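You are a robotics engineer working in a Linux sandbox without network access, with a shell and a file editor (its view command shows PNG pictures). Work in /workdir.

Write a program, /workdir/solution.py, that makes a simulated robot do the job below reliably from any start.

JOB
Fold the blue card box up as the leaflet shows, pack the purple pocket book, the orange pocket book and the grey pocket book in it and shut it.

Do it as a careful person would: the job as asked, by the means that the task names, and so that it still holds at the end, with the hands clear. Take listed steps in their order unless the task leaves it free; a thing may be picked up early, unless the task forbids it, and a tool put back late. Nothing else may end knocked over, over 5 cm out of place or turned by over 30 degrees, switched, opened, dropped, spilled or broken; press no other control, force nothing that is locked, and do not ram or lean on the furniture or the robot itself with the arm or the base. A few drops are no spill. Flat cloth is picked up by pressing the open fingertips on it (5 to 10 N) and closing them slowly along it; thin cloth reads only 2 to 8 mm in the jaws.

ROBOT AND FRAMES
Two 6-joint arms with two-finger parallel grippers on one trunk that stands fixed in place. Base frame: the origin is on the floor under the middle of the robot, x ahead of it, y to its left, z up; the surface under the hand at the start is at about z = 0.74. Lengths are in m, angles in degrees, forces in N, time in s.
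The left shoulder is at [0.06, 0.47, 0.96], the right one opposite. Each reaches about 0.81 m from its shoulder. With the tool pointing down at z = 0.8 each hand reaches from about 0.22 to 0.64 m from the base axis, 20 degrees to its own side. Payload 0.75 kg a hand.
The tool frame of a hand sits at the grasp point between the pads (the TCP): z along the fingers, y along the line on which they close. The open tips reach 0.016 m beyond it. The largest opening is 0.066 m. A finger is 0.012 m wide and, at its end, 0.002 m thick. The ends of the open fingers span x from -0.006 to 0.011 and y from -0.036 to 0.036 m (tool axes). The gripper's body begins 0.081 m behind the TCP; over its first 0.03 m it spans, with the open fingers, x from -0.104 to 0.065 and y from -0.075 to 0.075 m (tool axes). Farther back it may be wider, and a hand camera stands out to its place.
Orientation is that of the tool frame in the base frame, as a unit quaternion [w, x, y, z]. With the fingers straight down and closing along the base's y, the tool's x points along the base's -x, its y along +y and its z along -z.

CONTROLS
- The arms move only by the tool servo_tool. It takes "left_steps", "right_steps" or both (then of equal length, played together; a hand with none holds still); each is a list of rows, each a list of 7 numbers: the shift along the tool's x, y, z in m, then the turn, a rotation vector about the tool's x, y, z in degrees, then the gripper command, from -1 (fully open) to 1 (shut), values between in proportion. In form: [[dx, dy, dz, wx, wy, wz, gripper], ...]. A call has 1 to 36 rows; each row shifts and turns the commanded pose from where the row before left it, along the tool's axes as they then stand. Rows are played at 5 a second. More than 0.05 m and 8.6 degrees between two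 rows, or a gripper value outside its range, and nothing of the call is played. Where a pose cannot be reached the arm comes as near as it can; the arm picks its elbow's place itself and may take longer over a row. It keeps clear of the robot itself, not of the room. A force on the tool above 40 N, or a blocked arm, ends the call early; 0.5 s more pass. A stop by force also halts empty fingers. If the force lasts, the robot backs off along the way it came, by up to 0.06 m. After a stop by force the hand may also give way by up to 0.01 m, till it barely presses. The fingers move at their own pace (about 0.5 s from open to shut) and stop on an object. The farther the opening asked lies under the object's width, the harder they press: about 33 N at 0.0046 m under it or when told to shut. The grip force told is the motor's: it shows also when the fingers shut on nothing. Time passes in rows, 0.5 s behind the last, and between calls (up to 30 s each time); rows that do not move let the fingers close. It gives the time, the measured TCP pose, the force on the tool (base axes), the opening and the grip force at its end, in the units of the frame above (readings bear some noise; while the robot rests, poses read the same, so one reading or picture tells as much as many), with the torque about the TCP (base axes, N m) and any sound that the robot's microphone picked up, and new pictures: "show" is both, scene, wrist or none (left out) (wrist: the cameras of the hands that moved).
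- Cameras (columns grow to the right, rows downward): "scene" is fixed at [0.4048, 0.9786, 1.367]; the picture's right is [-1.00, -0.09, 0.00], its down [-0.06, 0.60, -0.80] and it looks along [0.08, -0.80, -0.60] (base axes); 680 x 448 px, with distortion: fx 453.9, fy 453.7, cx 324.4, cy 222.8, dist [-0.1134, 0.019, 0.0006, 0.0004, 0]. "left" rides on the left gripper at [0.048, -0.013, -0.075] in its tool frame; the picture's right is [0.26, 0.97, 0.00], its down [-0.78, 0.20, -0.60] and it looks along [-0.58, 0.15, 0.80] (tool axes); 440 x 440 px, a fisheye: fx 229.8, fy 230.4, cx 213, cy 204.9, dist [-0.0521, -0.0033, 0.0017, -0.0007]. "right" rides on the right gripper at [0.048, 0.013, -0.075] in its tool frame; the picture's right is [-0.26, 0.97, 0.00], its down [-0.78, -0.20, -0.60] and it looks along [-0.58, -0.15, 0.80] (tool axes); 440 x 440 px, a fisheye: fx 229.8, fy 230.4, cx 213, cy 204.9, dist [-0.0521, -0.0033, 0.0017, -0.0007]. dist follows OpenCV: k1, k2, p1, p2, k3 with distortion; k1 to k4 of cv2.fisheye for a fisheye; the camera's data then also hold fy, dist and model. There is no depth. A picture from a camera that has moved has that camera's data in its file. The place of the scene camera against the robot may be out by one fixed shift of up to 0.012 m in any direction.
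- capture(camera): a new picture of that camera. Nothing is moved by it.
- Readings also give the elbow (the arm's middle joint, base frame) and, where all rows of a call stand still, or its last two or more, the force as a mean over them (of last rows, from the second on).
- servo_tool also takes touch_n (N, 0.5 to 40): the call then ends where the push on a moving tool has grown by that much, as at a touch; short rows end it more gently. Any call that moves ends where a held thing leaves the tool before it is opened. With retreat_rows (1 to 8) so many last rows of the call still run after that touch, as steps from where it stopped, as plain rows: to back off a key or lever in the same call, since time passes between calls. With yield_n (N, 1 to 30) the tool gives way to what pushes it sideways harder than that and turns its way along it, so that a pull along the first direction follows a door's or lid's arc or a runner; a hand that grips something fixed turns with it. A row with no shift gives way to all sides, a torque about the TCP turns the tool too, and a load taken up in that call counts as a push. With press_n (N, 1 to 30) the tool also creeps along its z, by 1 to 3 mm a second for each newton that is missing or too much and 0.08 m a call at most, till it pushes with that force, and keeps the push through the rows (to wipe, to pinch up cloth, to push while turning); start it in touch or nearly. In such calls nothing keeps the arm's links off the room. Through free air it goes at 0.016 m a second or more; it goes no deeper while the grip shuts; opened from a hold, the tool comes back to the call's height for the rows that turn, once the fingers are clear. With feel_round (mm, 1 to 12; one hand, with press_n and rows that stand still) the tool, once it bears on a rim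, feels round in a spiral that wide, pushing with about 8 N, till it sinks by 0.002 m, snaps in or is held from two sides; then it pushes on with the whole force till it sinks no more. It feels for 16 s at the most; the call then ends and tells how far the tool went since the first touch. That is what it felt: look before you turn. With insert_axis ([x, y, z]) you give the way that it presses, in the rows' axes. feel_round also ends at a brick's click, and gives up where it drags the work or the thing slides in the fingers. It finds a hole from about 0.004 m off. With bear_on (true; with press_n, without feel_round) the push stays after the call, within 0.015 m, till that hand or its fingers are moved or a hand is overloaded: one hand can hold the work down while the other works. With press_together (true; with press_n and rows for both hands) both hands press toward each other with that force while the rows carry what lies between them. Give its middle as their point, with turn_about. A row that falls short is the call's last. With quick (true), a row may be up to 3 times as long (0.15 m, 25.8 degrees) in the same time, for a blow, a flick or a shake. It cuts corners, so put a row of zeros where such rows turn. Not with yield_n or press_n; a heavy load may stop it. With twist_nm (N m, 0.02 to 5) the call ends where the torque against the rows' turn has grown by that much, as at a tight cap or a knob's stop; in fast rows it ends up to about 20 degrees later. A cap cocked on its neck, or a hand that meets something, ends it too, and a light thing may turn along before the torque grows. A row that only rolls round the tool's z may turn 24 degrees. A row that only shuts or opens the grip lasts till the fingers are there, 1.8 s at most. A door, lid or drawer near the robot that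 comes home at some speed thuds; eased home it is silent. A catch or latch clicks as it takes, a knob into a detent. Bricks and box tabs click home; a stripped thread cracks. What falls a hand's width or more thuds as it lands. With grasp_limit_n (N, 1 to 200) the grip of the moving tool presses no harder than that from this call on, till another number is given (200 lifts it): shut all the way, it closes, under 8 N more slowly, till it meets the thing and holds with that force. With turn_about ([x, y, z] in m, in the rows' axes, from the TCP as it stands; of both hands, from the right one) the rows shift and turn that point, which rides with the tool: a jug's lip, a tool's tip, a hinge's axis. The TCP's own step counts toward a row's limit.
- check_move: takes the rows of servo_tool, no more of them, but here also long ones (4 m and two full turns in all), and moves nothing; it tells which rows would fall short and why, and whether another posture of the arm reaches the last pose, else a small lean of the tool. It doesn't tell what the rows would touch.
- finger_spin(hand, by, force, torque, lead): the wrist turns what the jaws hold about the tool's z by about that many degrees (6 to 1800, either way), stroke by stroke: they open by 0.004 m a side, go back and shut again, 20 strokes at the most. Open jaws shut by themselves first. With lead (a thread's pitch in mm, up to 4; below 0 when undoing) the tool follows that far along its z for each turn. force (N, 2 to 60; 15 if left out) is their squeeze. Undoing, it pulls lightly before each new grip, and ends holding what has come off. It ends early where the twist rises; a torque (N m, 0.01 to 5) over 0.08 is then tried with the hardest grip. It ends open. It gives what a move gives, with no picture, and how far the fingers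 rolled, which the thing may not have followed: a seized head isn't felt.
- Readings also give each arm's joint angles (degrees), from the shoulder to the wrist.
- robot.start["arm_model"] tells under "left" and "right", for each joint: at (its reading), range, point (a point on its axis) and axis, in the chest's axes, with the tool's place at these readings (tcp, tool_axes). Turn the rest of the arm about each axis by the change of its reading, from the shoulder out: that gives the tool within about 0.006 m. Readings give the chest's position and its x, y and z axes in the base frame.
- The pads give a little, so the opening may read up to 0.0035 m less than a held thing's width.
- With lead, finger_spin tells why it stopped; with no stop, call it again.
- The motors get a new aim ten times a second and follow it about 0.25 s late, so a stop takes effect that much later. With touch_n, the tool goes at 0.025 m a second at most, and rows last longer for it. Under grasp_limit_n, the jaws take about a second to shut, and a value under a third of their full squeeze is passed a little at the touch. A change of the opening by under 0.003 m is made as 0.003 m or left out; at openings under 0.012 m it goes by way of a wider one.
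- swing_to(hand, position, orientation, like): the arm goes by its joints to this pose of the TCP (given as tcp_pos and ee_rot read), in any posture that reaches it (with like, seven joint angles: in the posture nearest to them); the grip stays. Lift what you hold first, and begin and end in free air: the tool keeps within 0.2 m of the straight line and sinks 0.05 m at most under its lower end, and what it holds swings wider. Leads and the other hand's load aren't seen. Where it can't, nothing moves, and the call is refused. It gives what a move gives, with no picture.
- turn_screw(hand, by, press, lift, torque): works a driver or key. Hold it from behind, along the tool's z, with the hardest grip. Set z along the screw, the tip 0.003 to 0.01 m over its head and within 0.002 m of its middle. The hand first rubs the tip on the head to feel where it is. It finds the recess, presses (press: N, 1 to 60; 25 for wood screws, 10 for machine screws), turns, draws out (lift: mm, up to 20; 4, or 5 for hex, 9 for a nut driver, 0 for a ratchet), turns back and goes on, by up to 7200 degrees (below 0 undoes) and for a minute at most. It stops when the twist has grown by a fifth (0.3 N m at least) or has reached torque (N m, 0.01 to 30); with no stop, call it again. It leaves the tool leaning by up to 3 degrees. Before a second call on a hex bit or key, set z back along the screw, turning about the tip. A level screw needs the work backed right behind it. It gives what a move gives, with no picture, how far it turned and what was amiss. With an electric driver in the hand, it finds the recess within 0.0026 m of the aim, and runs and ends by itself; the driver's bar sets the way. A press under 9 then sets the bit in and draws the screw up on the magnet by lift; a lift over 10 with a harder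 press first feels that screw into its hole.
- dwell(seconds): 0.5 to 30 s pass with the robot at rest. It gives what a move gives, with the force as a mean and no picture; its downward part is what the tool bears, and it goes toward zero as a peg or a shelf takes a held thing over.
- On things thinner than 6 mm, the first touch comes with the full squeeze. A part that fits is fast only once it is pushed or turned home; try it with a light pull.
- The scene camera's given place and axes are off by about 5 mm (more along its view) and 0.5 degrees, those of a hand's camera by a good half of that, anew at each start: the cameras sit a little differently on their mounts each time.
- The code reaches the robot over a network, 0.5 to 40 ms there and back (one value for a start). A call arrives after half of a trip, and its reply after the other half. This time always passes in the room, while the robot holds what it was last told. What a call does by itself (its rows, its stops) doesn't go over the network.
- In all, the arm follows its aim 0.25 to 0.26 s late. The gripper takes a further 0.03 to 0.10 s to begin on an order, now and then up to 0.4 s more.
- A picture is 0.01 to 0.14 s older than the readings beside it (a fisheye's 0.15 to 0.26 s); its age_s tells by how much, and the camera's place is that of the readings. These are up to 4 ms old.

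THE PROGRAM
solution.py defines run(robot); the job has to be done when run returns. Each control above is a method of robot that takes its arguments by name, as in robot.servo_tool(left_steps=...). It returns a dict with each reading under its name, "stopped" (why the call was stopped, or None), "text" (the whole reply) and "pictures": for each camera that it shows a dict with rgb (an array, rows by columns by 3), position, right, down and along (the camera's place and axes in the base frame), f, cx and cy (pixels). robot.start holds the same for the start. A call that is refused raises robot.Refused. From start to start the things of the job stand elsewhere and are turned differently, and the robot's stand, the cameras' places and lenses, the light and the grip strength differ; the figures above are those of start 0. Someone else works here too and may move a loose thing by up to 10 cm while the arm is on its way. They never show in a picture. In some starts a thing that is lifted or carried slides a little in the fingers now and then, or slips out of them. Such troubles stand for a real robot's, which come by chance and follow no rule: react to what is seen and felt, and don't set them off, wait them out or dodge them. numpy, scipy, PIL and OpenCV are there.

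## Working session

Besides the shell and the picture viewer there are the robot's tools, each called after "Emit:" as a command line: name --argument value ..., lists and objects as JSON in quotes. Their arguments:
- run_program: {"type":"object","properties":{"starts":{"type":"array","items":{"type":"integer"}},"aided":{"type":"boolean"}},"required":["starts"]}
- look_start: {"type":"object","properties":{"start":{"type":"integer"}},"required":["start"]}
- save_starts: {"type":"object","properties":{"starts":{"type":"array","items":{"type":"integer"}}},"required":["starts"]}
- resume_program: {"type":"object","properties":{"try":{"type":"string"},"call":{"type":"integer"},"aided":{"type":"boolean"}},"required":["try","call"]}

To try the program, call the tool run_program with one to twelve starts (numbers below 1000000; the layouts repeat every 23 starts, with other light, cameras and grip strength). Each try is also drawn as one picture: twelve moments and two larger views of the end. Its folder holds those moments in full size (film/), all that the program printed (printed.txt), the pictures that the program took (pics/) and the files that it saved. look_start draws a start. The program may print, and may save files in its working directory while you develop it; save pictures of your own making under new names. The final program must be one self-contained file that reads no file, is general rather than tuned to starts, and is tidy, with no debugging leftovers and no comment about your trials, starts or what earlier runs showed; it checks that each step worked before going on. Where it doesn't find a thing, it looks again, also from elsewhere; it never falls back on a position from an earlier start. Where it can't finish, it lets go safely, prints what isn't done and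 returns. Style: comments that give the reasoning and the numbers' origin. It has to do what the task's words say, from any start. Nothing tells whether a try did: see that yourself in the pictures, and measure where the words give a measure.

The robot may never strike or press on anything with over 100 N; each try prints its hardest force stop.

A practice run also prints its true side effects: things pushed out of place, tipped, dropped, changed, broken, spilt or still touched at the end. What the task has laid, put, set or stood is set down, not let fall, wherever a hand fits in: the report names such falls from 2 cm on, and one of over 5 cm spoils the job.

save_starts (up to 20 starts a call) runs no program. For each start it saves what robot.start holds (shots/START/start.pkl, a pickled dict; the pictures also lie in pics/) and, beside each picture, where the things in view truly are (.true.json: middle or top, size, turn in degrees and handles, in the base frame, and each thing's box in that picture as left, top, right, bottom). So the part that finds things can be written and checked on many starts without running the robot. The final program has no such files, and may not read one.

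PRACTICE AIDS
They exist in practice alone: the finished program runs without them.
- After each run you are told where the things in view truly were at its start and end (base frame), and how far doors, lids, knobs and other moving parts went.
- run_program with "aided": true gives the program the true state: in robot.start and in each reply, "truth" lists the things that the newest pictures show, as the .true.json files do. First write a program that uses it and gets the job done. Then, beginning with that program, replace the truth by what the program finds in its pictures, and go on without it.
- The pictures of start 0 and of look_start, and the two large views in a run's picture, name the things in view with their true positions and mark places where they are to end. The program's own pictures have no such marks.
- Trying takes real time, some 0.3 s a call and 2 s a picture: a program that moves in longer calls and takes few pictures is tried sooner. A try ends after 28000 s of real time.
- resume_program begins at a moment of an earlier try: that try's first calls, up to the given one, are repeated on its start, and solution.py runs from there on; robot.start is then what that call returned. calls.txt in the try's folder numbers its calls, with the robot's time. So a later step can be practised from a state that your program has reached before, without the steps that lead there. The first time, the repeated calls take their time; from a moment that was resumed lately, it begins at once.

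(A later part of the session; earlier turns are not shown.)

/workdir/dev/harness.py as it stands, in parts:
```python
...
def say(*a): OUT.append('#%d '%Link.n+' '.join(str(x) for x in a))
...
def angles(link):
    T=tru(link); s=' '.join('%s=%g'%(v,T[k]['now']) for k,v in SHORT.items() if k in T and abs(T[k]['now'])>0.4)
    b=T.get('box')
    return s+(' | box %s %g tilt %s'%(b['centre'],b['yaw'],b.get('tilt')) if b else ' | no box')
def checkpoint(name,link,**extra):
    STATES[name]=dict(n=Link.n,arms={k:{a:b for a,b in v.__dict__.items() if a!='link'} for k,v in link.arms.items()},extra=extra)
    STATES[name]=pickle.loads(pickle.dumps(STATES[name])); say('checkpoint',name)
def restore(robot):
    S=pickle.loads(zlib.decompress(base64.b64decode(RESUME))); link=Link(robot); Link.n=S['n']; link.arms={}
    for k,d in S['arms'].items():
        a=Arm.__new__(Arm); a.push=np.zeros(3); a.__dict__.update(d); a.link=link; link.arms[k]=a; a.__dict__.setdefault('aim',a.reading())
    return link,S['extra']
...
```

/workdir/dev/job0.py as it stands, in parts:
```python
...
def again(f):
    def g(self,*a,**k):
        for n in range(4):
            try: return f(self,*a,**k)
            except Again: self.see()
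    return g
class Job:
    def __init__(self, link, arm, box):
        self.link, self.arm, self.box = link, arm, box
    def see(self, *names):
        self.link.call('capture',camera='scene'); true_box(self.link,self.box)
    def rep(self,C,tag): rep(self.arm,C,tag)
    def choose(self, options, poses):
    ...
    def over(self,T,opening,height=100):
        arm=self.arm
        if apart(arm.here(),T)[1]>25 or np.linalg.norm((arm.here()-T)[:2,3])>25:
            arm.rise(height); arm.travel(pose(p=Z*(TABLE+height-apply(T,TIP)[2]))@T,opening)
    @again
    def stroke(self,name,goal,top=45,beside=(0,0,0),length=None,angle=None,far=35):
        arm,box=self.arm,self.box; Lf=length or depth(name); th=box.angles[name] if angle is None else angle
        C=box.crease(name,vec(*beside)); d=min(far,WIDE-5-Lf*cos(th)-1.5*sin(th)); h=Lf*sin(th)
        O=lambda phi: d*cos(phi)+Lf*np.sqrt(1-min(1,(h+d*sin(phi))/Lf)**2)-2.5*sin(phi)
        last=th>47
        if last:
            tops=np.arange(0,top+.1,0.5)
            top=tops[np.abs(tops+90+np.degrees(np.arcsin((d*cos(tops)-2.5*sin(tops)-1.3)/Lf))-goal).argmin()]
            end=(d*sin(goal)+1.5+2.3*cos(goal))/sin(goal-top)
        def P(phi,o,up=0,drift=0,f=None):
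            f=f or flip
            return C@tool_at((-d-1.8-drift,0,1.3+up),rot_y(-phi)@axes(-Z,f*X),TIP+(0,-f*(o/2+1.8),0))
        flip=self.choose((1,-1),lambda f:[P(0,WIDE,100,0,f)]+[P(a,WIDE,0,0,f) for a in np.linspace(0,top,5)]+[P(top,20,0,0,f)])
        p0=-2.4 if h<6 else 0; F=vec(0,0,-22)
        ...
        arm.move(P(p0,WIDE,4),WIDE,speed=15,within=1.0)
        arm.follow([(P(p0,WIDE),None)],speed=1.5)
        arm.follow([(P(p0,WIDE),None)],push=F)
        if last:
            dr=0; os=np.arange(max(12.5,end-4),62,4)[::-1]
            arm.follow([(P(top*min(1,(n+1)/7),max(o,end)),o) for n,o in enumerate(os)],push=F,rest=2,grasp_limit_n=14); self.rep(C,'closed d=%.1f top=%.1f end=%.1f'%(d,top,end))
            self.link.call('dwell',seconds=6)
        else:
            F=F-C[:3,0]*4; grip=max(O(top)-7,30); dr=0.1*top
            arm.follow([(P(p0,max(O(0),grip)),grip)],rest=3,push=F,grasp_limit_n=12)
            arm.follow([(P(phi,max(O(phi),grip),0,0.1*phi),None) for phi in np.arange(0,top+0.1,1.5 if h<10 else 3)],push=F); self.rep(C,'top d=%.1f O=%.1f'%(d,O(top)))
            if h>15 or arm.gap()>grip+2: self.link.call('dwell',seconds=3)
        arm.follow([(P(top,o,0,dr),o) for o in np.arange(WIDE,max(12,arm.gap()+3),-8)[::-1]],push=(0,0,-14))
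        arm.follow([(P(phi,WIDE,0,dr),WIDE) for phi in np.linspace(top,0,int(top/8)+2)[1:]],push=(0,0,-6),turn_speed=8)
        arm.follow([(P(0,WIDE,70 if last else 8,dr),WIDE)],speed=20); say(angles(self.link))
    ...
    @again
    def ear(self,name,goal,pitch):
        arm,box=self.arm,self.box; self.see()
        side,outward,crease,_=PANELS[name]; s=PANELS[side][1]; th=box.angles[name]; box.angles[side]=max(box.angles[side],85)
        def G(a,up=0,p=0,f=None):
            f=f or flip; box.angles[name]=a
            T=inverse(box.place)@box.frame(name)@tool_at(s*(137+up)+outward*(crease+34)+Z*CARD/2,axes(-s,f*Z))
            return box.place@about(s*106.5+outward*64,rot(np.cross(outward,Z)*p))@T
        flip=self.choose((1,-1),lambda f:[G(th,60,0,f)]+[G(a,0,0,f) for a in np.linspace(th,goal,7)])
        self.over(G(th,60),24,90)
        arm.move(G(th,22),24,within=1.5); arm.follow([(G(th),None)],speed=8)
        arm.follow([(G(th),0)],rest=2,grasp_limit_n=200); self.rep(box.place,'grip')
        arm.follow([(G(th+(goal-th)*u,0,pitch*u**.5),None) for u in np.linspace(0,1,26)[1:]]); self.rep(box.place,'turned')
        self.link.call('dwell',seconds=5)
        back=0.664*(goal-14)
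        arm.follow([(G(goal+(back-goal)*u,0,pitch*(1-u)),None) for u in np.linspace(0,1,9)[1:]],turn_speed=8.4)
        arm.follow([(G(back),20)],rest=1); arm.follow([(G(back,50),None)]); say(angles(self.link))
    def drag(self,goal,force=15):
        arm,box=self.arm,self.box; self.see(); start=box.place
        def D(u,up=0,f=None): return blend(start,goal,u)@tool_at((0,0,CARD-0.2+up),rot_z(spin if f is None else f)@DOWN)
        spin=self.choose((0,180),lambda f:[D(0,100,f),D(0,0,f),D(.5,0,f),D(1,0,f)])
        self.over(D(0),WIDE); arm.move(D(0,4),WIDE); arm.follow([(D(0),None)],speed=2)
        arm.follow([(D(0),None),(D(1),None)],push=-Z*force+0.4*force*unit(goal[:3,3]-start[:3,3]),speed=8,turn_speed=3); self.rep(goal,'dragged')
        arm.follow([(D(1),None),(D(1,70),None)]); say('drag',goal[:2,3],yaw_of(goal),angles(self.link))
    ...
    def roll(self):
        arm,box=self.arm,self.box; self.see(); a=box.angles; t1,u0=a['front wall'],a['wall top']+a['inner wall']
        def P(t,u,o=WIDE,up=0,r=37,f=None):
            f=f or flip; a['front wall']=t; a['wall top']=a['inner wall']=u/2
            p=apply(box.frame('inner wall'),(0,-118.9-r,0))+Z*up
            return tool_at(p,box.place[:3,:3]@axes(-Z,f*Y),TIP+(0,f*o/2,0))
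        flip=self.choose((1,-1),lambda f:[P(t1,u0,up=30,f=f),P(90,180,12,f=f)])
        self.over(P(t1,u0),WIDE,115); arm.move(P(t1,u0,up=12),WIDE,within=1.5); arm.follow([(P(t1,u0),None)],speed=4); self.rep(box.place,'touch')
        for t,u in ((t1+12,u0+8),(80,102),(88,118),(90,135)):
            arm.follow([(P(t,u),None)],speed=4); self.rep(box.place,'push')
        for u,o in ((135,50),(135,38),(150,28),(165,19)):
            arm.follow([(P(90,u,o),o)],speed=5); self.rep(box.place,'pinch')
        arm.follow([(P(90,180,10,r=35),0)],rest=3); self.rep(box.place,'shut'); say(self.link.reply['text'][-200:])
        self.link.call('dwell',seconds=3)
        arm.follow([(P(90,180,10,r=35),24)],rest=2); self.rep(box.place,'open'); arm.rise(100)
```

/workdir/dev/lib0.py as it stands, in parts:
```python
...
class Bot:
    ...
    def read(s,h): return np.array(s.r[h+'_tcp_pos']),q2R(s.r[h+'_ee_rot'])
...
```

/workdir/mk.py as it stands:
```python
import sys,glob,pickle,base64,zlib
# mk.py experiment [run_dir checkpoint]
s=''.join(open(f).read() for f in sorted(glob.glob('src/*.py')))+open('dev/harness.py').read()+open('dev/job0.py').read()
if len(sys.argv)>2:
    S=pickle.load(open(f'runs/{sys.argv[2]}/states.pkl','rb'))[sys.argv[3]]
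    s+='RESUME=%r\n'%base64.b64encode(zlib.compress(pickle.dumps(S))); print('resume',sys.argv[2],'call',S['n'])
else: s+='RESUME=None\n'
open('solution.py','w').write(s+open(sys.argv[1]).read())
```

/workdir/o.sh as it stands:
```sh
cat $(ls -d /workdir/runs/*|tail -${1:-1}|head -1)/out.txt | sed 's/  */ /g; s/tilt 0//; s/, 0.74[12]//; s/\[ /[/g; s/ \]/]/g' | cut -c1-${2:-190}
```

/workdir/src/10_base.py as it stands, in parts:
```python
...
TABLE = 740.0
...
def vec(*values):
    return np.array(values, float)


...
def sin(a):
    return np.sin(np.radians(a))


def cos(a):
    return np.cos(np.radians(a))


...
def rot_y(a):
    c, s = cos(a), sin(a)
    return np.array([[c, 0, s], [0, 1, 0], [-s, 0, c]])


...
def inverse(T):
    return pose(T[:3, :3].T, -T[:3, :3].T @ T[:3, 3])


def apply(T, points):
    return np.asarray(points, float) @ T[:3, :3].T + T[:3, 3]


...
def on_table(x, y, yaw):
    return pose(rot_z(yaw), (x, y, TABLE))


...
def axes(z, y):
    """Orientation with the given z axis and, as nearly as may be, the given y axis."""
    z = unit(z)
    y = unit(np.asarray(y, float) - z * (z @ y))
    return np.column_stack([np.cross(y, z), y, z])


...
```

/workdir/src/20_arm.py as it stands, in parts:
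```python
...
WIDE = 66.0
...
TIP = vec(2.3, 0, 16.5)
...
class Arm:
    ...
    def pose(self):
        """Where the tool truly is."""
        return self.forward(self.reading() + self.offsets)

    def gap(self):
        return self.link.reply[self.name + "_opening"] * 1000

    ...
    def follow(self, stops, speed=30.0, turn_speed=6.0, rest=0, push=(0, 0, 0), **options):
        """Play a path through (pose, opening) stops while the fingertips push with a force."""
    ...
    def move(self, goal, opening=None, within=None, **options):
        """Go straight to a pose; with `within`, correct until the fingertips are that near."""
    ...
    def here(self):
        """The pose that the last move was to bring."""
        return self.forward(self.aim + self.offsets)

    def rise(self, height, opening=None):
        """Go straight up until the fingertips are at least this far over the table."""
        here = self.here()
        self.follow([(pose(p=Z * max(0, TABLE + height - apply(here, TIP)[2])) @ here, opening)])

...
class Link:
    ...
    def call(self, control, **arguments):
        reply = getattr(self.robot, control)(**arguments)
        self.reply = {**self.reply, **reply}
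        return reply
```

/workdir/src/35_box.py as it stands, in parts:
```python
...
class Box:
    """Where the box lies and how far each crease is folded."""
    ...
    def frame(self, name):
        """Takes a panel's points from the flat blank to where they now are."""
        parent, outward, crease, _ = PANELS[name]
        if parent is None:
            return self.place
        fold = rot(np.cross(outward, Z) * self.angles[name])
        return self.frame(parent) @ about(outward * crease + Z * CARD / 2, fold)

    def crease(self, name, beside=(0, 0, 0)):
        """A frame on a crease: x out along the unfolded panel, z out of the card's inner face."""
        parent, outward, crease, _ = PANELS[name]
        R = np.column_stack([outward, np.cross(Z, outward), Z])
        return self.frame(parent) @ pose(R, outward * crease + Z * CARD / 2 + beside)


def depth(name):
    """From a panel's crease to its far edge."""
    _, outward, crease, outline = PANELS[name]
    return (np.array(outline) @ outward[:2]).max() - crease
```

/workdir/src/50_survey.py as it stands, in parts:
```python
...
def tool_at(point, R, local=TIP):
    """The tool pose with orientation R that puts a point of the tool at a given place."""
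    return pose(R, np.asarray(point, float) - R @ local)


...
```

```bash
cd /workdir && python3 - <<'EOF'
s=open('dev/job0.py').read()
s=s.replace("back=0.664*(goal-14)","back=0.664*(goal-14) if goal>th else goal+13")
s=s.replace("grip=max(O(top)-7,30);","grip=max(O(top)-7,30 if name!='front wall' else (d+2.5)/cos(top));")
s=s.replace("last=th>47\n","last=th>47 and name!='front wall'\n")
s=s.replace("((t1+12,u0+8),(80,102),(88,118),(90,135))","((t1+15,u0),(80,90),(90,90),(90,102),(90,115),(90,135))").replace("a['wall top']=a['inner wall']=u/2","a['wall top']=min(u,90); a['inner wall']=u-min(u,90)")
open('dev/job0.py','w').write(s)
EOF
cat > dev/e14.py <<'EOF'
def main(robot):
    link,ex=restore(robot); L=link.arms['left']; J=Job(link,L,Box(ex['box'])); a=J.box.angles
    J.ear('left front ear',55,0); J.ear('right front ear',45,0)
    for n in range(5):
        J.see(); t=a['front wall']
        J.stroke('front wall',90,length=50,angle=t+2 if n else 0)
        if t>33: break
    L.rise(110)
    checkpoint('front',link,box=J.box.place)
    J.roll()
    checkpoint('rolled',link,box=J.box.place)
EOF
python3 mk.py dev/e14.py 032_start4 inner
```

```text
resume 032_start4 call 228
```

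Emit:
resume_program --try "032_start4" --call 228 --aided true

```text
start 4: the program ran to its end; ended at 510 s after 78 calls; force stops 0; side effects: none; picture: runs/033_start4/film.png
truly, at the start (base frame, m): blue card box middle [0.367, 0.157, 0.741], turned -74.0 degrees; purple pocket book middle [0.413, -0.101, 0.748], turned 72.0 degrees; blue card box inside top [0.369, 0.157, 0.743], turned -74.0 degrees; orange pocket book middle [0.335, -0.221, 0.748], turned 152.0 degrees; grey pocket book middle [0.337, -0.456, 0.748], turned 105.0 degrees; blue card box right front ear middle [0.318, 0.006, 0.741], turned to -0.0 degrees (shut 90.0, open 0.0); blue card box right side middle [0.404, 0.031, 0.741], turned to 0.0 degrees (shut 90.0, open 0.0); blue card box front wall middle [0.283, 0.132, 0.741], turned to -0.0 degrees (shut 90.0, open 0.0); blue card box wall top middle [0.256, 0.124, 0.741], turned to -0.0 degrees (shut 90.0, open 0.0); blue card box inner wall middle [0.231, 0.117, 0.741], turned to -0.0 degrees (shut 90.0, open 0.0); blue card box right back ear middle [0.488, 0.056, 0.741], turned to 0.0 degrees (shut 90.0, open 0.0); blue card box back wall middle [0.452, 0.182, 0.741], turned to -0.0 degrees (shut 90.0, open 0.0); blue card box left front ear middle [0.244, 0.257, 0.741], turned to -0.0 degrees (shut 90.0, open 0.0); blue card box left side middle [0.33, 0.282, 0.741], turned to 0.0 degrees (shut 90.0, open 0.0); letter i block middle [0.245, -0.217, 0.752], turned -88.0 degrees; blue card box right lid wing middle [0.568, 0.091, 0.741], turned to 0.0 degrees (shut 90.0, open 0.0)
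truly, at the end (base frame, m): blue card box middle [0.483, 0.225, 0.742], turned -68.0 degrees; purple pocket book middle [0.413, -0.101, 0.748], turned 72.0 degrees; blue card box inside top [0.484, 0.226, 0.743], turned -68.0 degrees; orange pocket book middle [0.335, -0.221, 0.748], turned 152.0 degrees; grey pocket book middle [0.337, -0.456, 0.748], turned 105.0 degrees; blue card box inner wall middle [0.39, 0.189, 0.785], turned to 1.5 degrees (shut 90.0, open 0.0); blue card box wall top middle [0.382, 0.185, 0.76], turned to 90.6 degrees (shut 90.0, open 0.0); blue card box front wall middle [0.402, 0.193, 0.749], turned to 18.1 degrees (shut 90.0, open 0.0); blue card box right front ear middle [0.456, 0.124, 0.772], turned to 86.9 degrees (shut 90.0, open 0.0); blue card box left front ear middle [0.394, 0.281, 0.773], turned to 87.8 degrees (shut 90.0, open 0.0); blue card box right side middle [0.524, 0.121, 0.765], turned to 75.4 degrees (shut 90.0, open 0.0); blue card box left side middle [0.441, 0.33, 0.765], turned to 74.2 degrees (shut 90.0, open 0.0); blue card box left back ear middle [0.509, 0.329, 0.772], turned to 85.0 degrees (shut 90.0, open 0.0); blue card box right back ear middle [0.577, 0.169, 0.771], turned to 77.2 degrees (shut 90.0, open 0.0); blue card box back wall middle [0.565, 0.258, 0.742], turned to -0.2 degrees (shut 90.0, open 0.0); letter i block middle [0.245, -0.217, 0.752], turned -88.0 degrees
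truly, parts that move: blue card box right front ear turns from 90 (shut) to 0 (open) degrees: -0 at the start, -0 to 149.1 on the way, 86.9 at the end; blue card box right side turns from 90 (shut) to 0 (open) degrees: 0 at the start, 0 to 82.7 on the way, 75.4 at the end; blue card box front wall turns from 90 (shut) to 0 (open) degrees: -0 at the start, -0.6 to 101.7 on the way, 18.1 at the end; blue card box wall top turns from 90 (shut) to 0 (open) degrees: -0 at the start, -0 to 153.2 on the way, 90.6 at the end; blue card box inner wall turns from 90 (shut) to 0 (open) degrees: -0 at the start, -0.8 to 13.8 on the way, 1.5 at the end; blue card box right back ear turns from 90 (shut) to 0 (open) degrees: 0 at the start, 0 to 77.2 on the way, 77.2 at the end; blue card box back wall turns from 90 (shut) to 0 (open) degrees: -0 at the start, -0.7 to 0.9 on the way, -0.2 at the end; blue card box left front ear turns from 90 (shut) to 0 (open) degrees: -0 at the start, -0 to 149.1 on the way, 87.8 at the end
```

```bash
cd /workdir && ./o.sh 1 250 | sed 's/[LR]BE=[0-9.]* //g' | grep -v 'grip t'
```

```text
#235 turned tips [-80.8 -80. 35.3] [-79.7 -78.4 35.4] open 1.9 32.8 F [4. 2. -2.] LS=81.7 RS=82.2 LFE=54.3 RFE=88.6 WT=90.2 IW=1.5 BW=0.6 | box [0.411, 0.2] -67 tilt 1 
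#239 LS=82.2 RS=82.2 LFE=69.9 RFE=88.6 WT=90.2 IW=1.5 | box [0.406, 0.2] -69 
#246 turned tips [85.2 -84.8 34.3] [83.8 -83.5 34.4] open 1.9 33.0 F [-7. -2. 3.] LS=82.1 RS=82.1 LFE=70.1 RFE=45.9 WT=90.2 IW=1.5 BW=0.5 | box [0.406, 0.201] -68  
#250 LS=82.1 RS=82.7 LFE=70.1 RFE=68.7 WT=90.2 IW=1.5 | box [0.405, 0.199] -68 
#259 top d=11.0 O=55.4 tips [27.7 -2. 39.4] [-8.8 -1.7 2.8] open 51.7 8.6 F [9. -9. 24.] LS=78.8 RS=79.1 LFE=91.9 RFE=91.3 FW=55.9 WT=97.6 | box [0.405, 0.199] -68  
#263 LS=78.8 RS=79.1 LFE=87.2 RFE=86.2 FW=28.4 WT=90.7 IW=0.5 | box [0.409, 0.2] -68 
#270 top d=17.1 O=43.5 tips [10.2 -0.2 30.5] [-17.8 -0. 2.8] open 39.4 7.7 F [8. -6. 22.] LS=79.3 RS=81.3 LFE=130 RFE=141.2 FW=95.3 WT=73 | box [0.409, 0.199] -68  
#274 LS=79.2 RS=80.5 LFE=87.2 RFE=86.3 FW=52 WT=74.6 | box [0.411, 0.2] -68 
#281 top d=30.4 O=19.7 tips [1.8 0.4 34.2] [-30.8 0.2 2.2] open 45.7 0.0 F [10. -8. 24.] LS=73.7 RS=73.7 LFE=149.1 RFE=149.1 FW=101.3 WT=69.1 | box [0.411, 0.2] -68  
#285 LS=72.6 RS=72.5 LFE=87.8 RFE=86.9 FW=20.2 WT=90.1 | box [0.424, 0.204] -68 
#286 checkpoint front
#292 touch tips [0.4 -161.4 60.9] [0.4 -95.4 60.8] open 66.0 0.0 F [1. -0. 2.] LS=72.6 RS=72.5 LFE=87.8 RFE=86.9 FW=20.7 WT=90.6 | box [0.424, 0.204] -68  
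#293 push tips [-1.1 -146. 66.1] [-0.6 -80. 65.9] open 66.0 0.0 F [-0. -1. -4.] LS=72.6 RS=72.5 LFE=87.8 RFE=86.9 FW=26.9 WT=91.6 IW=0.5 | box [0.43, 0.207] -68  
#294 push tips [-1.1 -96.9 58.8] [-0.8 -31.1 58.9] open 65.8 0.1 F [-6. -3. 2.] LS=72.6 RS=72.5 LFE=87.7 RFE=87.6 FW=32.6 WT=107.6 IW=2 | box [0.459, 0.218] -68  
#295 push tips [0.8 -86.4 53.6] [1. -20.6 53.7] open 65.8 0.2 F [-1. -1. 2.] LS=74 RS=75 LFE=101 RFE=100.7 FW=34 WT=114.6 IW=2.4 | box [0.464, 0.219] -68  
#296 push tips [0.4 -86.2 45.8] [0.8 -20.4 45.8] open 65.8 0.1 F [1. -0. 4.] LS=74.2 RS=75.4 LFE=104.3 RFE=105 FW=28.1 WT=124.7 IW=3.1 | box [0.465, 0.219] -68  
#297 push tips [0.8 -87.1 38.2] [0.9 -21.1 38.3] open 66.0 0.0 F [1. 0. 5.] LS=74.2 RS=75.4 LFE=102.7 RFE=103.3 FW=22 WT=133.6 IW=3.9 | box [0.465, 0.219] -68  
#298 push tips [0.7 -91.7 27.] [0.7 -25.7 27.2] open 66.0 0.0 F [1. 2. 5.] LS=74.2 RS=75.4 LFE=96.3 RFE=96.6 FW=11.2 WT=145.5 IW=5 | box [0.465, 0.219] -68  
#299 pinch tips [-0.1 -83.5 26.1] [0.2 -30.9 26.3] open 52.6 0.1 F [-3. -2. 4.] LS=74.2 RS=75.4 LFE=96.3 RFE=96.6 FW=11.6 WT=144.9 IW=4.8 | box [0.464, 0.219] -68  
#300 pinch tips [0.3 -71. 25.8] [0.6 -30.6 25.9] open 40.4 0.1 F [-5. -4. 2.] LS=74.2 RS=75.4 LFE=96.4 RFE=96.6 FW=12.1 WT=144.4 IW=4.7 | box [0.467, 0.22] -68  
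#301 pinch tips [0.7 -64. 21.3] [0.7 -35.7 21.4] open 28.3 0.3 F [0. 1. 5.] LS=74.2 RS=75.4 LFE=93.9 RFE=93.9 FW=6.3 WT=147.4 IW=4.7 | box [0.467, 0.22] -68  
#302 pinch tips [0.9 -61.5 16.7] [0.8 -42.9 16.8] open 18.6 0.7 F [0. 1. 4.] LS=74.2 RS=75.4 LFE=90.6 RFE=90.6 FW=0.5 WT=148.2 IW=4.7 BW=-0.7 | box [0.467, 0.22] -68  
#303 shut tips [1.8 -61.5 17.] [1.8 -61.5 17.] open 0.0 24.2 F [5. 3. -1.] LS=74.2 RS=75.4 LFE=87.9 RFE=87 FW=10.8 WT=100.9 IW=1.5 | box [0.471, 0.222] -68  
#303 elbow: [0.1409, -0.3989, 1.246]
left joints allow a turn about the tool's z of: [150.0, -200.0]
chest position: [-0.0001, -0.0001, 0.96]
chest axes: [[1.0, 0.0, 0.0], [0.0, 1.0, 0.0], [0.0, 0.0, 1.0]]
#305 open tips [2. -73.7 16.9] [1.9 -49.9 17.] open 23.8 0.0 F [0. -0. 1.] LS=74.2 RS=75.4 LFE=87.8 RFE=86.9 FW=10.8 WT=100.6 IW=1.6 | box [0.483, 0.225] -68  
#306 checkpoint rolled
```

```bash
cd /workdir && python3 - <<'EOF'
s=open('dev/job0.py').read()
a=s.index("    def stroke("); b=s.index("    @again\n    def ear(")
s=s[:a]+'''    def stroke(self,name,goal,far=46,length=None):
        arm,box=self.arm,self.box; Lf=length or depth(name); th=box.angles[name]
        C=box.crease(name); d=min(far,WIDE-5-max(0,Lf*cos(th))-1.5*sin(th)); h=Lf*sin(th); top=45 if th<42 else 35
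        if name=='front wall':
            top=45; d=min(d,WIDE-3-apply(inverse(C)@box.frame('inner wall'),(0,-165.3,0))[0]); d=max(d,5)
        O=lambda phi: d*cos(phi)+Lf*np.sqrt(1-min(1,(h+d*sin(phi))/Lf)**2)-2.5*sin(phi)
        most=top+88+np.degrees(np.arcsin(min(1,(d*cos(top)-2.5*sin(top)-1.3)/Lf))); g=min(goal,most)
        end=max(12.5,(d*sin(g)+1.5+2.3*cos(g))/sin(g-top))
        def P(phi,o,up=0,drift=0,f=None):
            f=f or flip
            return C@tool_at((-d-1.8-drift,0,1.3+up),rot_y(-phi)@axes(-Z,f*X),TIP+(0,-f*(o/2+1.8),0))
        flip=self.choose((1,-1),lambda f:[P(0,WIDE,100,0,f)]+[P(a,WIDE,0,0,f) for a in np.linspace(0,top,5)]+[P(top,20,0,0,f)])
        p0=-2.4 if h<6 else 0; F=vec(0,0,-22)
        self.over(P(p0,WIDE),WIDE)
        if name=='front wall' and th<10:
            arm.move(P(p0,WIDE,70,-14),WIDE); arm.move(P(p0,WIDE,5,-14),WIDE); arm.follow([(P(p0,WIDE,5,0),WIDE)],speed=3); self.rep(C,'nudged')
        elif apply(arm.here(),TIP)[2]>TABLE+h+15: arm.follow([(P(p0,WIDE,h+15),WIDE)])
        arm.move(P(p0,WIDE,4),WIDE,speed=15,within=1.0)
        arm.follow([(P(p0,WIDE),None)],speed=1.5)
        arm.follow([(P(p0,WIDE),None)],push=F)
        F=F-C[:3,0]*4; grip=max(O(top)-7,end,30,d*cos(top)+12); dr=0.1*top
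        arm.follow([(P(p0,max(O(0),grip)),grip)],rest=3,push=F,grasp_limit_n=12)
        arm.follow([(P(phi,max(O(phi),grip),0,0.1*phi),None) for phi in np.linspace(0,top,31 if h<10 else 16 if th<42 else 8)],push=F)
        free=self.link.reply['left_grasp_force']<4; self.rep(C,'top d=%.1f O=%.1f'%(d,O(top)))
        if free and h>15 and grip>end+3:
            arm.follow([(P(top,o,0,dr),o) for o in np.arange(end,grip-3,4)[::-1]],push=F,rest=1,grasp_limit_n=25); self.rep(C,'closed g=%.0f end=%.1f'%(g,end))
        if h>15 or not free: self.link.call('dwell',seconds=6 if g==goal and free else 3)
        arm.follow([(P(top,o,0,dr),o) for o in np.arange(WIDE,max(12,arm.gap()+3),-8)[::-1]],push=(0,0,-14))
        if name=='front wall': arm.follow([(P(top,WIDE,0,dr)@pose(p=-Z*60),WIDE)],speed=15); arm.rise(105)
        else: arm.follow([(P(top,WIDE,20,dr),WIDE),(P(top/2,WIDE,50,dr),WIDE),(P(0,WIDE,70,dr),WIDE)],speed=20,turn_speed=8)
        say(angles(self.link))
        return g==goal and free and h>15 and end>12.5
    def flap(self,name,goal,**kw):
        for n in range(7):
            self.see()
            if self.box.angles[name]>0.664*(goal-14)-3 or self.stroke(name,goal,**kw): break
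'''+s[b:]
s=s.replace("((t1+15,u0),(80,90),(90,90),(90,102),(90,115),(90,135))","((t1+3,90),(t1+8,102),(72,97),(82,92),(93,86),(93,90),(92,102),(90,115),(90,135))").replace("r=37","r=39")
s=s.replace("box.angles[side]=max(box.angles[side],85)","box.angles[side]=np.clip(box.angles[side],85,89)")
open('dev/job0.py','w').write(s)
EOF
cat > dev/e14.py <<'EOF'
def main(robot):
    link,ex=restore(robot); L=link.arms['left']; J=Job(link,L,Box(ex['box'])); a=J.box.angles
    J.drag(on_table(410,200,-74),10)
    J.flap('left side',156); J.flap('right side',162)
    checkpoint('sides',link,box=J.box.place)
    for n in ('right front','right back','left back','left front'): J.ear(n+' ear',143,5 if 'back' in n else 3)
    checkpoint('ears',link,box=J.box.place)
    J.flap('wall top',124,length=53.2,far=40)
    checkpoint('inner',link,box=J.box.place)
    J.flap('front wall',90,length=49.5,far=20)
    checkpoint('front',link,box=J.box.place)
    J.roll()
    checkpoint('rolled',link,box=J.box.place)
EOF
cat > o.py <<'EOF'
import sys,glob,re
# compact log: only angles that changed
d=sorted(glob.glob('/workdir/runs/*'))[-1] if len(sys.argv)<2 else glob.glob('/workdir/runs/'+sys.argv[1])[0]
last={}
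for l in open(d+'/out.txt'):
    def f(m):
        k,v=m.group(1),float(m.group(2))
        if abs(last.get(k,0)-v)<1: return ''
        last[k]=v; return '%s=%.0f '%(k,v)
    l=re.sub(r'\b([A-Z]{2,3})=(-?[\d.]+) ',f,l.rstrip())
    l=re.sub(r'\s+',' ',l).replace('[ ','[').replace(' ]',']').replace('tilt 0','').replace('. ',' ').replace('.]',']')
    l=re.sub(r', 0\.74[12]','',l).replace('[0.','[.').replace(', 0.',' .').replace('| box ','|').replace('tips ','')
    print(l[:230])
EOF
python3 mk.py dev/e14.py 007_start4 cal
```

```text
resume 007_start4 call 16
```

Emit:
resume_program --try "007_start4" --call 16 --aided true

```text
start 4: the program ran to its end; ended at 155 s after 87 calls; force stops 1, the hardest at 40 N; side effects: book box is still touched; book box right side is still touched; picture: runs/034_start4/film.png
truly, at the start (base frame, m): blue card box middle [0.367, 0.157, 0.741], turned -74.0 degrees; purple pocket book middle [0.413, -0.101, 0.748], turned 72.0 degrees; blue card box inside top [0.369, 0.157, 0.743], turned -74.0 degrees; orange pocket book middle [0.335, -0.221, 0.748], turned 152.0 degrees; grey pocket book middle [0.337, -0.456, 0.748], turned 105.0 degrees; blue card box right front ear middle [0.318, 0.006, 0.741], turned to -0.0 degrees (shut 90.0, open 0.0); blue card box right side middle [0.404, 0.031, 0.741], turned to 0.0 degrees (shut 90.0, open 0.0); blue card box front wall middle [0.283, 0.132, 0.741], turned to -0.0 degrees (shut 90.0, open 0.0); blue card box wall top middle [0.256, 0.124, 0.741], turned to -0.0 degrees (shut 90.0, open 0.0); blue card box inner wall middle [0.231, 0.117, 0.741], turned to -0.0 degrees (shut 90.0, open 0.0); blue card box right back ear middle [0.488, 0.056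, 0.741], turned to 0.0 degrees (shut 90.0, open 0.0); blue card box back wall middle [0.452, 0.182, 0.741], turned to -0.0 degrees (shut 90.0, open 0.0); blue card box left front ear middle [0.244, 0.257, 0.741], turned to -0.0 degrees (shut 90.0, open 0.0); blue card box left side middle [0.33, 0.282, 0.741], turned to 0.0 degrees (shut 90.0, open 0.0); letter i block middle [0.245, -0.217, 0.752], turned -88.0 degrees; blue card box right lid wing middle [0.568, 0.091, 0.741], turned to 0.0 degrees (shut 90.0, open 0.0)
truly, at the end (base frame, m): blue card box middle [0.391, 0.21, 0.741], turned -74.0 degrees; purple pocket book middle [0.413, -0.101, 0.748], turned 72.0 degrees; blue card box inside top [0.393, 0.211, 0.743], turned -74.0 degrees; orange pocket book middle [0.335, -0.221, 0.748], turned 152.0 degrees; grey pocket book middle [0.337, -0.456, 0.748], turned 105.0 degrees; blue card box right side middle [0.418, 0.119, 0.763], turned to 118.6 degrees (shut 90.0, open 0.0); blue card box right back ear middle [0.502, 0.143, 0.763], turned to -1.0 degrees (shut 90.0, open 0.0); blue card box right front ear middle [0.331, 0.094, 0.763], turned to -1.0 degrees (shut 90.0, open 0.0); blue card box back wall middle [0.476, 0.235, 0.742], turned to 0.0 degrees (shut 90.0, open 0.0); blue card box front wall middle [0.306, 0.186, 0.742], turned to 0.1 degrees (shut 90.0, open 0.0); blue card box wall top middle [0.28, 0.178, 0.742], turned to 0.0 degrees (shut 90.0, open 0.0); blue card box inner wall middle [0.254, 0.17, 0.742], turned to 0.1 degrees (shut 90.0, open 0.0); blue card box right lid wing middle [0.592, 0.144, 0.742], turned to 1.3 degrees (shut 90.0, open 0.0); blue card box left side middle [0.361, 0.314, 0.766], turned to 87.5 degrees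 (shut 90.0, open 0.0); blue card box lid middle [0.555, 0.258, 0.742], turned to -0.1 degrees (shut 90.0, open 0.0); blue card box left back ear middle [0.441, 0.347, 0.765], turned to -19.9 degrees (shut 90.0, open 0.0)
truly, parts that move: blue card box right front ear turns from 90 (shut) to 0 (open) degrees: -0 at the start, -3.6 to 0.3 on the way, -1 at the end; blue card box right side turns from 90 (shut) to 0 (open) degrees: 0 at the start, 0 to 136.2 on the way, 118.6 at the end; blue card box front wall turns from 90 (shut) to 0 (open) degrees: -0 at the start, -0 to 0.5 on the way, 0.1 at the end; blue card box wall top turns from 90 (shut) to 0 (open) degrees: -0 at the start, -0 to 0.3 on the way, 0 at the end; blue card box inner wall turns from 90 (shut) to 0 (open) degrees: -0 at the start, -0 to 0.3 on the way, 0.1 at the end; blue card box right back ear turns from 90 (shut) to 0 (open) degrees: 0 at the start, -3.6 to 0.2 on the way, -1 at the end; blue card box back wall turns from 90 (shut) to 0 (open) degrees: -0 at the start, -0.3 to 0.3 on the way, 0 at the end; blue card box left front ear turns from 90 (shut) to 0 (open) degrees: -0 at the start, -43.4 to -0 on the way, -20 at the end
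EXC
```

```bash
cd /workdir && python3 o.py | grep -v 'grip \[\|turned'
```

```text
#22 dragged [2.4 -38.4 3] [2.9 27.6 3] open 66.0 0.1 F [-1 -5 9] |[.402 .195] -75 
#23 drag [410 200] -74.0 |[.403 .196] -75 
#32 top d=12.7 O=54.7 [-13.6 -1.9 2.7] [24.4 -2.1 41.1] open 54.0 9.4 F [12 7 26] LS=62 |[.403 .197] -75 
#35 LS=32 |[.401 .195] -76 
#46 top d=19.1 O=40.5 [-19.1 -1.5 2.3] [4.5 -1.6 25.5] open 33.1 0.0 F [10 4 20] LS=108 |[.401 .195] -76 
#47 closed g=145 end=12.5 [-19.3 -1.4 2.3] [-11.8 -1.5 9.8] open 10.6 24.3 F [11 6 25] LS=144 LFE=-20 LBE=-20 |[.401 .195] -76 
#50 LS=81 LFE=-11 LBE=-11 |[.401 .191] -76 
#62 top d=46.0 O=36.2 [-45.1 0.4 1.9] [-6.6 0.2 28.7] open 46.9 0.0 F [12 6 24] LS=112 |[.401 .191] -76 
#63 closed g=156 end=21.1 [-45.1 -0.8 2.2] [-26.2 -0.8 15.7] open 23.2 7.1 F [12 7 26] LS=148 LFE=-33 LBE=-33 |[.404 .189] -75 
#66 LS=89 LFE=-20 LBE=-20 |[.407 .185] -75 
#79 top d=12.7 O=54.7 [17 -2.4 33.7] [-15 -2.2 2.3] open 44.9 0.1 F [8 1 18] RS=17 |[.403 .194] -76 
#81 RW=1 |[.401 .197] -74 
#88 top d=14.3 O=50.3 [17.2 0.1 36.5] [-16 0.3 3.3] open 46.9 8.9 F [8 2 21] RS=73 |[.4 .201] -75 
#91 LS=88 RS=36 |[.394 .206] -73 
#100 top d=21.1 O=34.2 [-4.3 -1.8 22.1] [-24.1 -1.5 2.5] open 27.8 0.0 F [9 3 19] RS=115 |[.392 .209] -74 
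#101 closed g=147 end=12.5 [-15 -2.2 11.9] [-24.1 -2.2 2.7] open 12.9 0.0 F [9 2 21] RS=136 RFE=-4 RBE=-4 |[.392 .209] -74 
#103 Traceback (most recent call last):
 File "solution.py", line 678, in run
 try: main(robot)
 ~~~~^^^^^^^
 File "solution.py", line 830, in main
 J.flap('left side',156); J.flap('right side',162)
 ~~~~~~^^^^^^^^^^^^^^^^^^
 File "solution.py", line 785, in flap
 if self.box.angles[name]>0.664*(goal-14)-3 or self.stroke(name,goal,**kw): break
 ~~~~~~~~~~~^^^^^^^^^^^^^^^^
 File "solution.py", line 723, in g
 try: return f(self,*a,**k)
 ~^^^^^^^^^^^^^
 File "solution.py", line 777, in stroke
 arm.follow([(P(top,o,0,dr),o) for o in np.arange(WIDE,max(12,arm.gap()+3),-8)[::-1]],push=(0,0,-14))
 ~~~~~~~~~~^^^^^^^^^^^^^^^^^^^^^^^^^^^^^^^^^^^^^^^^^^^^^^^^^^^^^^^^^^^^^^^^^^^^^^^^^^^^^^^^^^^^^^^^^^
 File "solution.py", line 281, in follow
 raise Stopped("the %s arm was %s" % (self.name, stopped))
<run_path>.Stopped: the left arm was stopped in row 2 (left hand): the force on the tool passed its limit at 40 N (the readings are from after the stop); the commanded pose is now the measured one
```

```bash
cd /workdir && python3 - <<'EOF'
s=open('dev/job0.py').read()
s=s.replace("arm.follow([(P(top,o,0,dr),o) for o in np.arange(WIDE,max(12,arm.gap()+3),-8)[::-1]],push=(0,0,-14))",
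"arm.follow([(P(top,arm.gap()+4,0,dr),None)]+[(P(top,min(WIDE,o+6),0,dr),o) for o in np.arange(WIDE,max(12,arm.gap()+3),-6)[::-1]],push=(0,0,-12))")
s=s.replace("""            except Again: self.see()
""","""            except Again: self.see()
            except Stopped as e:
                say(e); self.arm.rise(40,WIDE); self.arm.rise(100); self.see()
""")
open('dev/job0.py','w').write(s)
EOF
python3 mk.py dev/e14.py 007_start4 cal
```

```text
resume 007_start4 call 16
```

Emit:
resume_program --try "007_start4" --call 16 --aided true

```text
start 4: the program ran to its end; ended at 617 s after 372 calls; force stops 0; side effects: none; picture: runs/035_start4/film.png
truly, at the start (base frame, m): blue card box middle [0.367, 0.157, 0.741], turned -74.0 degrees; purple pocket book middle [0.413, -0.101, 0.748], turned 72.0 degrees; blue card box inside top [0.369, 0.157, 0.743], turned -74.0 degrees; orange pocket book middle [0.335, -0.221, 0.748], turned 152.0 degrees; grey pocket book middle [0.337, -0.456, 0.748], turned 105.0 degrees; blue card box right front ear middle [0.318, 0.006, 0.741], turned to -0.0 degrees (shut 90.0, open 0.0); blue card box right side middle [0.404, 0.031, 0.741], turned to 0.0 degrees (shut 90.0, open 0.0); blue card box front wall middle [0.283, 0.132, 0.741], turned to -0.0 degrees (shut 90.0, open 0.0); blue card box wall top middle [0.256, 0.124, 0.741], turned to -0.0 degrees (shut 90.0, open 0.0); blue card box inner wall middle [0.231, 0.117, 0.741], turned to -0.0 degrees (shut 90.0, open 0.0); blue card box right back ear middle [0.488, 0.056, 0.741], turned to 0.0 degrees (shut 90.0, open 0.0); blue card box back wall middle [0.452, 0.182, 0.741], turned to -0.0 degrees (shut 90.0, open 0.0); blue card box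 left front ear middle [0.244, 0.257, 0.741], turned to -0.0 degrees (shut 90.0, open 0.0); blue card box left side middle [0.33, 0.282, 0.741], turned to 0.0 degrees (shut 90.0, open 0.0); letter i block middle [0.245, -0.217, 0.752], turned -88.0 degrees; blue card box right lid wing middle [0.568, 0.091, 0.741], turned to 0.0 degrees (shut 90.0, open 0.0)
truly, at the end (base frame, m): blue card box middle [0.499, 0.365, 0.155], turned 4.0 degrees; purple pocket book middle [0.413, -0.101, 0.748], turned 72.0 degrees; orange pocket book middle [0.335, -0.221, 0.748], turned 152.0 degrees; grey pocket book middle [0.337, -0.456, 0.748], turned 105.0 degrees; letter i block middle [0.245, -0.217, 0.752], turned -88.0 degrees; letter r block middle [0.466, -0.393, 0.752], turned -95.0 degrees; star block middle [0.536, -0.401, 0.752], turned -94.0 degrees; letter x block middle [0.613, -0.339, 0.752], turned -94.0 degrees; letter i block middle [0.605, -0.409, 0.752], turned -95.0 degrees
truly, parts that move: blue card box right front ear turns from 90 (shut) to 0 (open) degrees: -0 at the start, -1.7 to 143.6 on the way, 25.8 at the end; blue card box right side turns from 90 (shut) to 0 (open) degrees: 0 at the start, 0 to 131.8 on the way, 66.5 at the end; blue card box front wall turns from 90 (shut) to 0 (open) degrees: -0 at the start, -3.4 to 2.9 on the way, -0.6 at the end; blue card box wall top turns from 90 (shut) to 0 (open) degrees: -0 at the start, -0 to 24.1 on the way, 6.3 at the end; blue card box inner wall turns from 90 (shut) to 0 (open) degrees: -0 at the start, -0 to 59 on the way, 9.9 at the end; blue card box right back ear turns from 90 (shut) to 0 (open) degrees: 0 at the start, -1.7 to 142.2 on the way, 81.8 at the end; blue card box back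 wall turns from 90 (shut) to 0 (open) degrees: -0 at the start, -1 to 1.4 on the way, -1 at the end; blue card box left front ear turns from 90 (shut) to 0 (open) degrees: -0 at the start, -39.7 to 140.6 on the way, 81.2 at the end
```

```bash
cd /workdir && python3 o.py | grep -v 'grip \[\|turned'
```

```text
#22 dragged [4.5 -38.9 3] [5.6 26.6 2.9] open 65.5 0.1 F [-0 -6 13] |[.401 .192] -74 
#23 drag [410 200] -74.0 |[.402 .194] -74 
#32 top d=12.7 O=54.7 [-13.9 -2.7 2.7] [24.2 -2.5 41.1] open 54.1 9.4 F [12 7 26] LS=62 |[.402 .195] -74 
#35 LS=32 |[.403 .193] -75 
#42 top d=19.3 O=39.9 [-20.5 -1.3 2.4] [1.9 -1.4 24.3] open 31.3 0.1 F [11 5 18] LS=110 |[.404 .192] -75 
#43 closed g=146 end=12.5 [-20.1 -2 2.5] [-12 -1.9 10.7] open 11.5 3.9 F [13 7 24] LS=138 LFE=-6 LBE=-6 |[.404 .191] -75 
#46 LS=79 |[.406 .188] -75 
#57 top d=46.0 O=36.2 [-48.7 -1.4 1.9] [-9.6 -1.4 28.6] open 47.3 0.0 F [11 7 20] LS=112 |[.408 .186] -75 
#58 closed g=156 end=21.1 [-47.2 -2.6 2.6] [-27.7 -2.5 16.3] open 23.8 8.9 F [11 5 26] LS=146 LFE=-21 LBE=-21 |[.409 .183] -75 
#61 LS=88 LFE=-18 LBE=-18 |[.41 .181] -75 
#74 top d=12.7 O=54.7 [20.6 -2.6 37.9] [-14.5 -2.6 3] open 49.5 7.8 F [8 1 19] RS=54 |[.407 .188] -75 
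#77 RS=27 |[.406 .192] -76 
#86 top d=17.1 O=44.9 [6.5 -2.2 28] [-19.1 -2.2 2.5] open 36.2 0.0 F [7 2 18] RS=98 |[.404 .195] -76 
#87 closed g=144 end=12.5 [-10.9 -2.4 10.6] [-19.2 -2.5 2.3] open 11.7 0.1 F [5 1 23] RS=132 RFE=-1 RBE=-1 |[.404 .195] -76 
#90 RS=74 |[.412 .163 .883] -76 tilt 53
#97 top d=46.0 O=36.2 [-9.4 -1.6 29.1] [-47.8 -1 2.2] open 46.9 0.1 F [10 5 16] LS=87 RW=1 |[.411 .201] -78 
#98 closed g=162 end=16.9 [-36.3 -1.6 10.1] [-47.6 -1.6 2.1] open 13.9 0.0 F [6 1 23] RS=115 |[.41 .2] -78 
#101 RS=75 |[.409 .204] -78 
#101 checkpoint sides
#113 RS=75 RFE=84 |[.408 .201] -78 
#120 dragged [-0.4 -34.9 3.1] [.6 31.1 2.7] open 66.0 0.0 F [6 4 8] |[.392 .215] -79 
#121 drag [392.97 215.87] -78.25616774959278 |[.392 .215] -79 
#136 RS=76 RBE=83 FW=1 |[.387 .212] -77 
#148 LS=87 LBE=83 |[.384 .211] -78 
#161 LS=87 LFE=82 |[.387 .212] -77 
#161 checkpoint ears
#168 dragged [1.7 -34.3 2.7] [1.7 31.7 2.7] open 66.0 1.7 F [-5 -8 10] |[.398 .211] -77 
#169 drag [402.21 212.41] -77.0620865459573 |[.399 .211] -77 
#181 top d=7.8 O=56.6 [30.7 1.7 39.4] [-6.7 2.2 2.7] open 52.5 8.4 F [10 -7 22] WT=24 IW=32 |[.4 .21] -77 
#184 WT=7 IW=13 |[.409 .217] -75 
#192 top d=8.0 O=55.6 [25.2 0.6 35.2] [-8.9 0.8 2.1] open 47.5 0.1 F [10 -8 20] WT=24 IW=52 |[.411 .216] -75 
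#194 WT=8 IW=22 |[.415 .22] -75 
#205 top d=8.1 O=55.5 [26 -0.8 35] [-7.9 -1.2 1.9] open 47.4 0.1 F [10 -7 19] WT=24 IW=55 |[.415 .22] -75 
#207 WT=9 IW=25 |[.419 .223] -75 
#215 top d=8.2 O=55.4 [24.8 0.8 34.8] [-8.6 0.7 2.3] open 46.6 0.1 F [8 -5 19] WT=24 IW=57 |[.419 .223] -75 
#217 WT=9 IW=27 |[.422 .228] -75 
#225 top d=8.2 O=55.4 [25.3 2 34.8] [-8.5 2.2 2.2] open 46.9 0.1 F [7 -2 19] WT=24 IW=58 |[.421 .228] -75 
#227 WT=9 IW=29 |[.425 .234] -75 
#236 top d=8.2 O=55.3 [25.1 0.4 34.7] [-8.2 0.3 2.3] open 46.4 0.0 F [9 -6 18] WT=23 IW=59 |[.424 .234] -75 
#238 WT=9 IW=30 |[.43 .237] -75 
#245 top d=8.2 O=55.3 [26.8 0.1 35.5] [-7.2 -0 2.4] open 47.5 0.1 F [9 -4 18] WT=22 IW=56 |[.429 .236] -75 
#247 WT=9 IW=30 |[.435 .239] -74 
#247 checkpoint inner
#253 nudged [63.7 0.4 2.4] [-2 0.5 5] open 65.8 1.1 F [5 -4 5] FW=-3 WT=3 IW=4 |[.445 .248 .744] -72 
#260 top d=5.0 O=51.1 [30.8 2.4 32.6] [.1 2.5 1.8] open 43.5 0.0 F [12 -3 21] WT=6 IW=11 |[.454 .249] -72 
#263 |[.494 .267] -71 
#269 nudged [60.9 -0.9 2.9] [-4.7 -1 5.5] open 65.7 0.0 F [5 -5 4] WT=3 IW=4 |[.509 .267 .743] -73 
#274 top d=5.0 O=51.2 [30.2 2.2 30.9] [.9 2.1 1.8] open 41.3 0.0 F [13 -6 20] WT=6 IW=10 |[.518 .268] -73 
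#277 |[.557 .288] -72 
#284 dragged [-1.1 -33.1 2.8] [-0.4 32.9 2.5] open 66.0 0.0 F [6 7 8] |[.515 .315] -73 
#285 drag [512.44 317.77] -72.43005671582515 |[.514 .316] -73 
#291 nudged [62.5 -1.3 1.6] [-3.4 -1.6 4.2] open 66.0 0.1 F [5 -3 4] WT=3 |[.528 .318 .743] -75 
#300 top d=5.0 O=51.1 [27.5 1.8 30.8] [-1.9 1.6 1.7] open 41.3 0.0 F [13 -4 18] WT=6 |[.54 .32] -74 
#303 RS=67 RFE=16 |[.554 .357 .726] -33 tilt 58
#309 nudged [-5.5 -2.4 5.4] [60.2 -1.9 2.8] open 65.8 0.0 F [3 -5 2] |[.499 .365 .155] 4 tilt 36
#316 top d=5.0 O=51.1 [13 1.6 -0.4] [43 0.5 30.7] open 43.2 0.0 F [17 -11 19] |[.499 .365 .155] 4 tilt 36
#319 |[.499 .365 .155] 4 tilt 36
#325 nudged [60.8 0.8 3.1] [-5.2 1 5.8] open 66.0 0.0 F [4 8 -4] |[.499 .365 .155] 4 tilt 36
#331 top d=5.0 O=51.1 [36.1 -5.3 30.7] [5 -4.4 -0.2] open 43.9 0.1 F [10 7 13] |[.499 .365 .155] 4 tilt 36
#334 |[.499 .365 .155] 4 tilt 36
#340 nudged [61.9 -0.2 2.8] [-4 -0.9 5.7] open 66.0 0.1 F [4 8 -5] |[.499 .365 .155] 4 tilt 36
#346 top d=5.0 O=51.1 [34.2 -4.3 29.7] [4.3 -3.5 -0.3] open 42.3 0.0 F [9 7 12] |[.499 .365 .155] 4 tilt 36
#349 |[.499 .365 .155] 4 tilt 36
#355 nudged [60.3 0.1 2.8] [-5.4 0.5 5.7] open 65.8 0.1 F [3 7 -3] |[.499 .365 .155] 4 tilt 36
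#361 top d=5.0 O=51.1 [34.6 -5.1 30.9] [3.6 -4.2 -0.2] open 43.9 0.1 F [9 8 11] |[.499 .365 .155] 4 tilt 36
#364 |[.499 .365 .155] 4 tilt 36
#364 checkpoint front
#371 touch [1.4 -221.6 14.2] [.9 -156.1 14.2] open 65.5 0.0 F [0 0 2] |[.499 .365 .155] 4 tilt 36
#372 push [-1.6 -175.1 49] [-1.8 -109.6 49.3] open 65.5 0.0 F [8 -5 -3] |[.499 .365 .155] 4 tilt 36
#373 push [-0.3 -164.6 51.6] [-0.4 -99.1 51.7] open 65.5 0.0 F [7 -4 -3] |[.499 .365 .155] 4 tilt 36
#374 push [-0.9 -99.4 58.5] [-1 -33.9 58.4] open 65.5 0.1 F [8 -4 -2] |[.499 .365 .155] 4 tilt 36
#375 push [-0.6 -92 55.5] [-1 -26.5 55.4] open 65.5 0.0 F [7 -3 -2] |[.499 .365 .155] 4 tilt 36
#376 push [-1 -81.2 51.4] [-1.4 -15.7 51.3] open 65.5 0.1 F [6 -2 -3] |[.499 .365 .155] 4 tilt 36
#377 push [-0.9 -80.5 48.5] [-1.2 -15 48.6] open 65.5 0.0 F [-1 -0 2] |[.499 .365 .155] 4 tilt 36
#378 push [-1.1 -81.1 41.5] [-1.5 -15.6 41.7] open 65.5 0.0 F [-1 1 3] |[.499 .365 .155] 4 tilt 36
#379 push [-0.4 -86.3 35.8] [-0.7 -20.8 35.8] open 65.5 0.1 F [-3 1 2] |[.499 .365 .155] 4 tilt 36
#380 push [-1.6 -92.9 23] [-1.9 -27.4 23.2] open 65.5 0.0 F [-5 2 2] |[.499 .365 .155] 4 tilt 36
#381 pinch [-0.8 -81.5 22.5] [-0.9 -27.8 22.6] open 53.7 0.1 F [6 -1 -3] |[.499 .365 .155] 4 tilt 36
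#382 pinch [-0.7 -66.6 22.9] [-0.8 -29 23] open 37.6 0.1 F [7 -3 -4] |[.499 .365 .155] 4 tilt 36
#383 pinch [-0.3 -64.9 17.1] [-0.4 -37.1 17.2] open 27.8 0.1 F [-5 2 2] |[.499 .365 .155] 4 tilt 36
#384 pinch [-1.8 -64.4 12.5] [-2 -45.7 12.6] open 18.7 0.0 F [-5 2 1] |[.499 .365 .155] 4 tilt 36
#385 shut [-1.9 -60.9 15.2] [-1.9 -60.9 15.2] open 0.0 26.7 F [-4 2 1] |[.499 .365 .155] 4 tilt 36
#385 lbow: [.1409, -0.3989, 1.246]
left joints allow a turn about the tool's z of: [190.0, -150.0]
chest position: [.0001, -0.0001 .9598]
chest axes: [[1.0 .0 .0], [.0, 1.0 .0], [.0 .0, 1.0]]
#387 open [-1.9 -72.8 15.1] [-2 -48.8 15.2] open 24.0 0.2 F [-3 1 1] |[.499 .365 .155] 4 tilt 36
#388 checkpoint rolled
```

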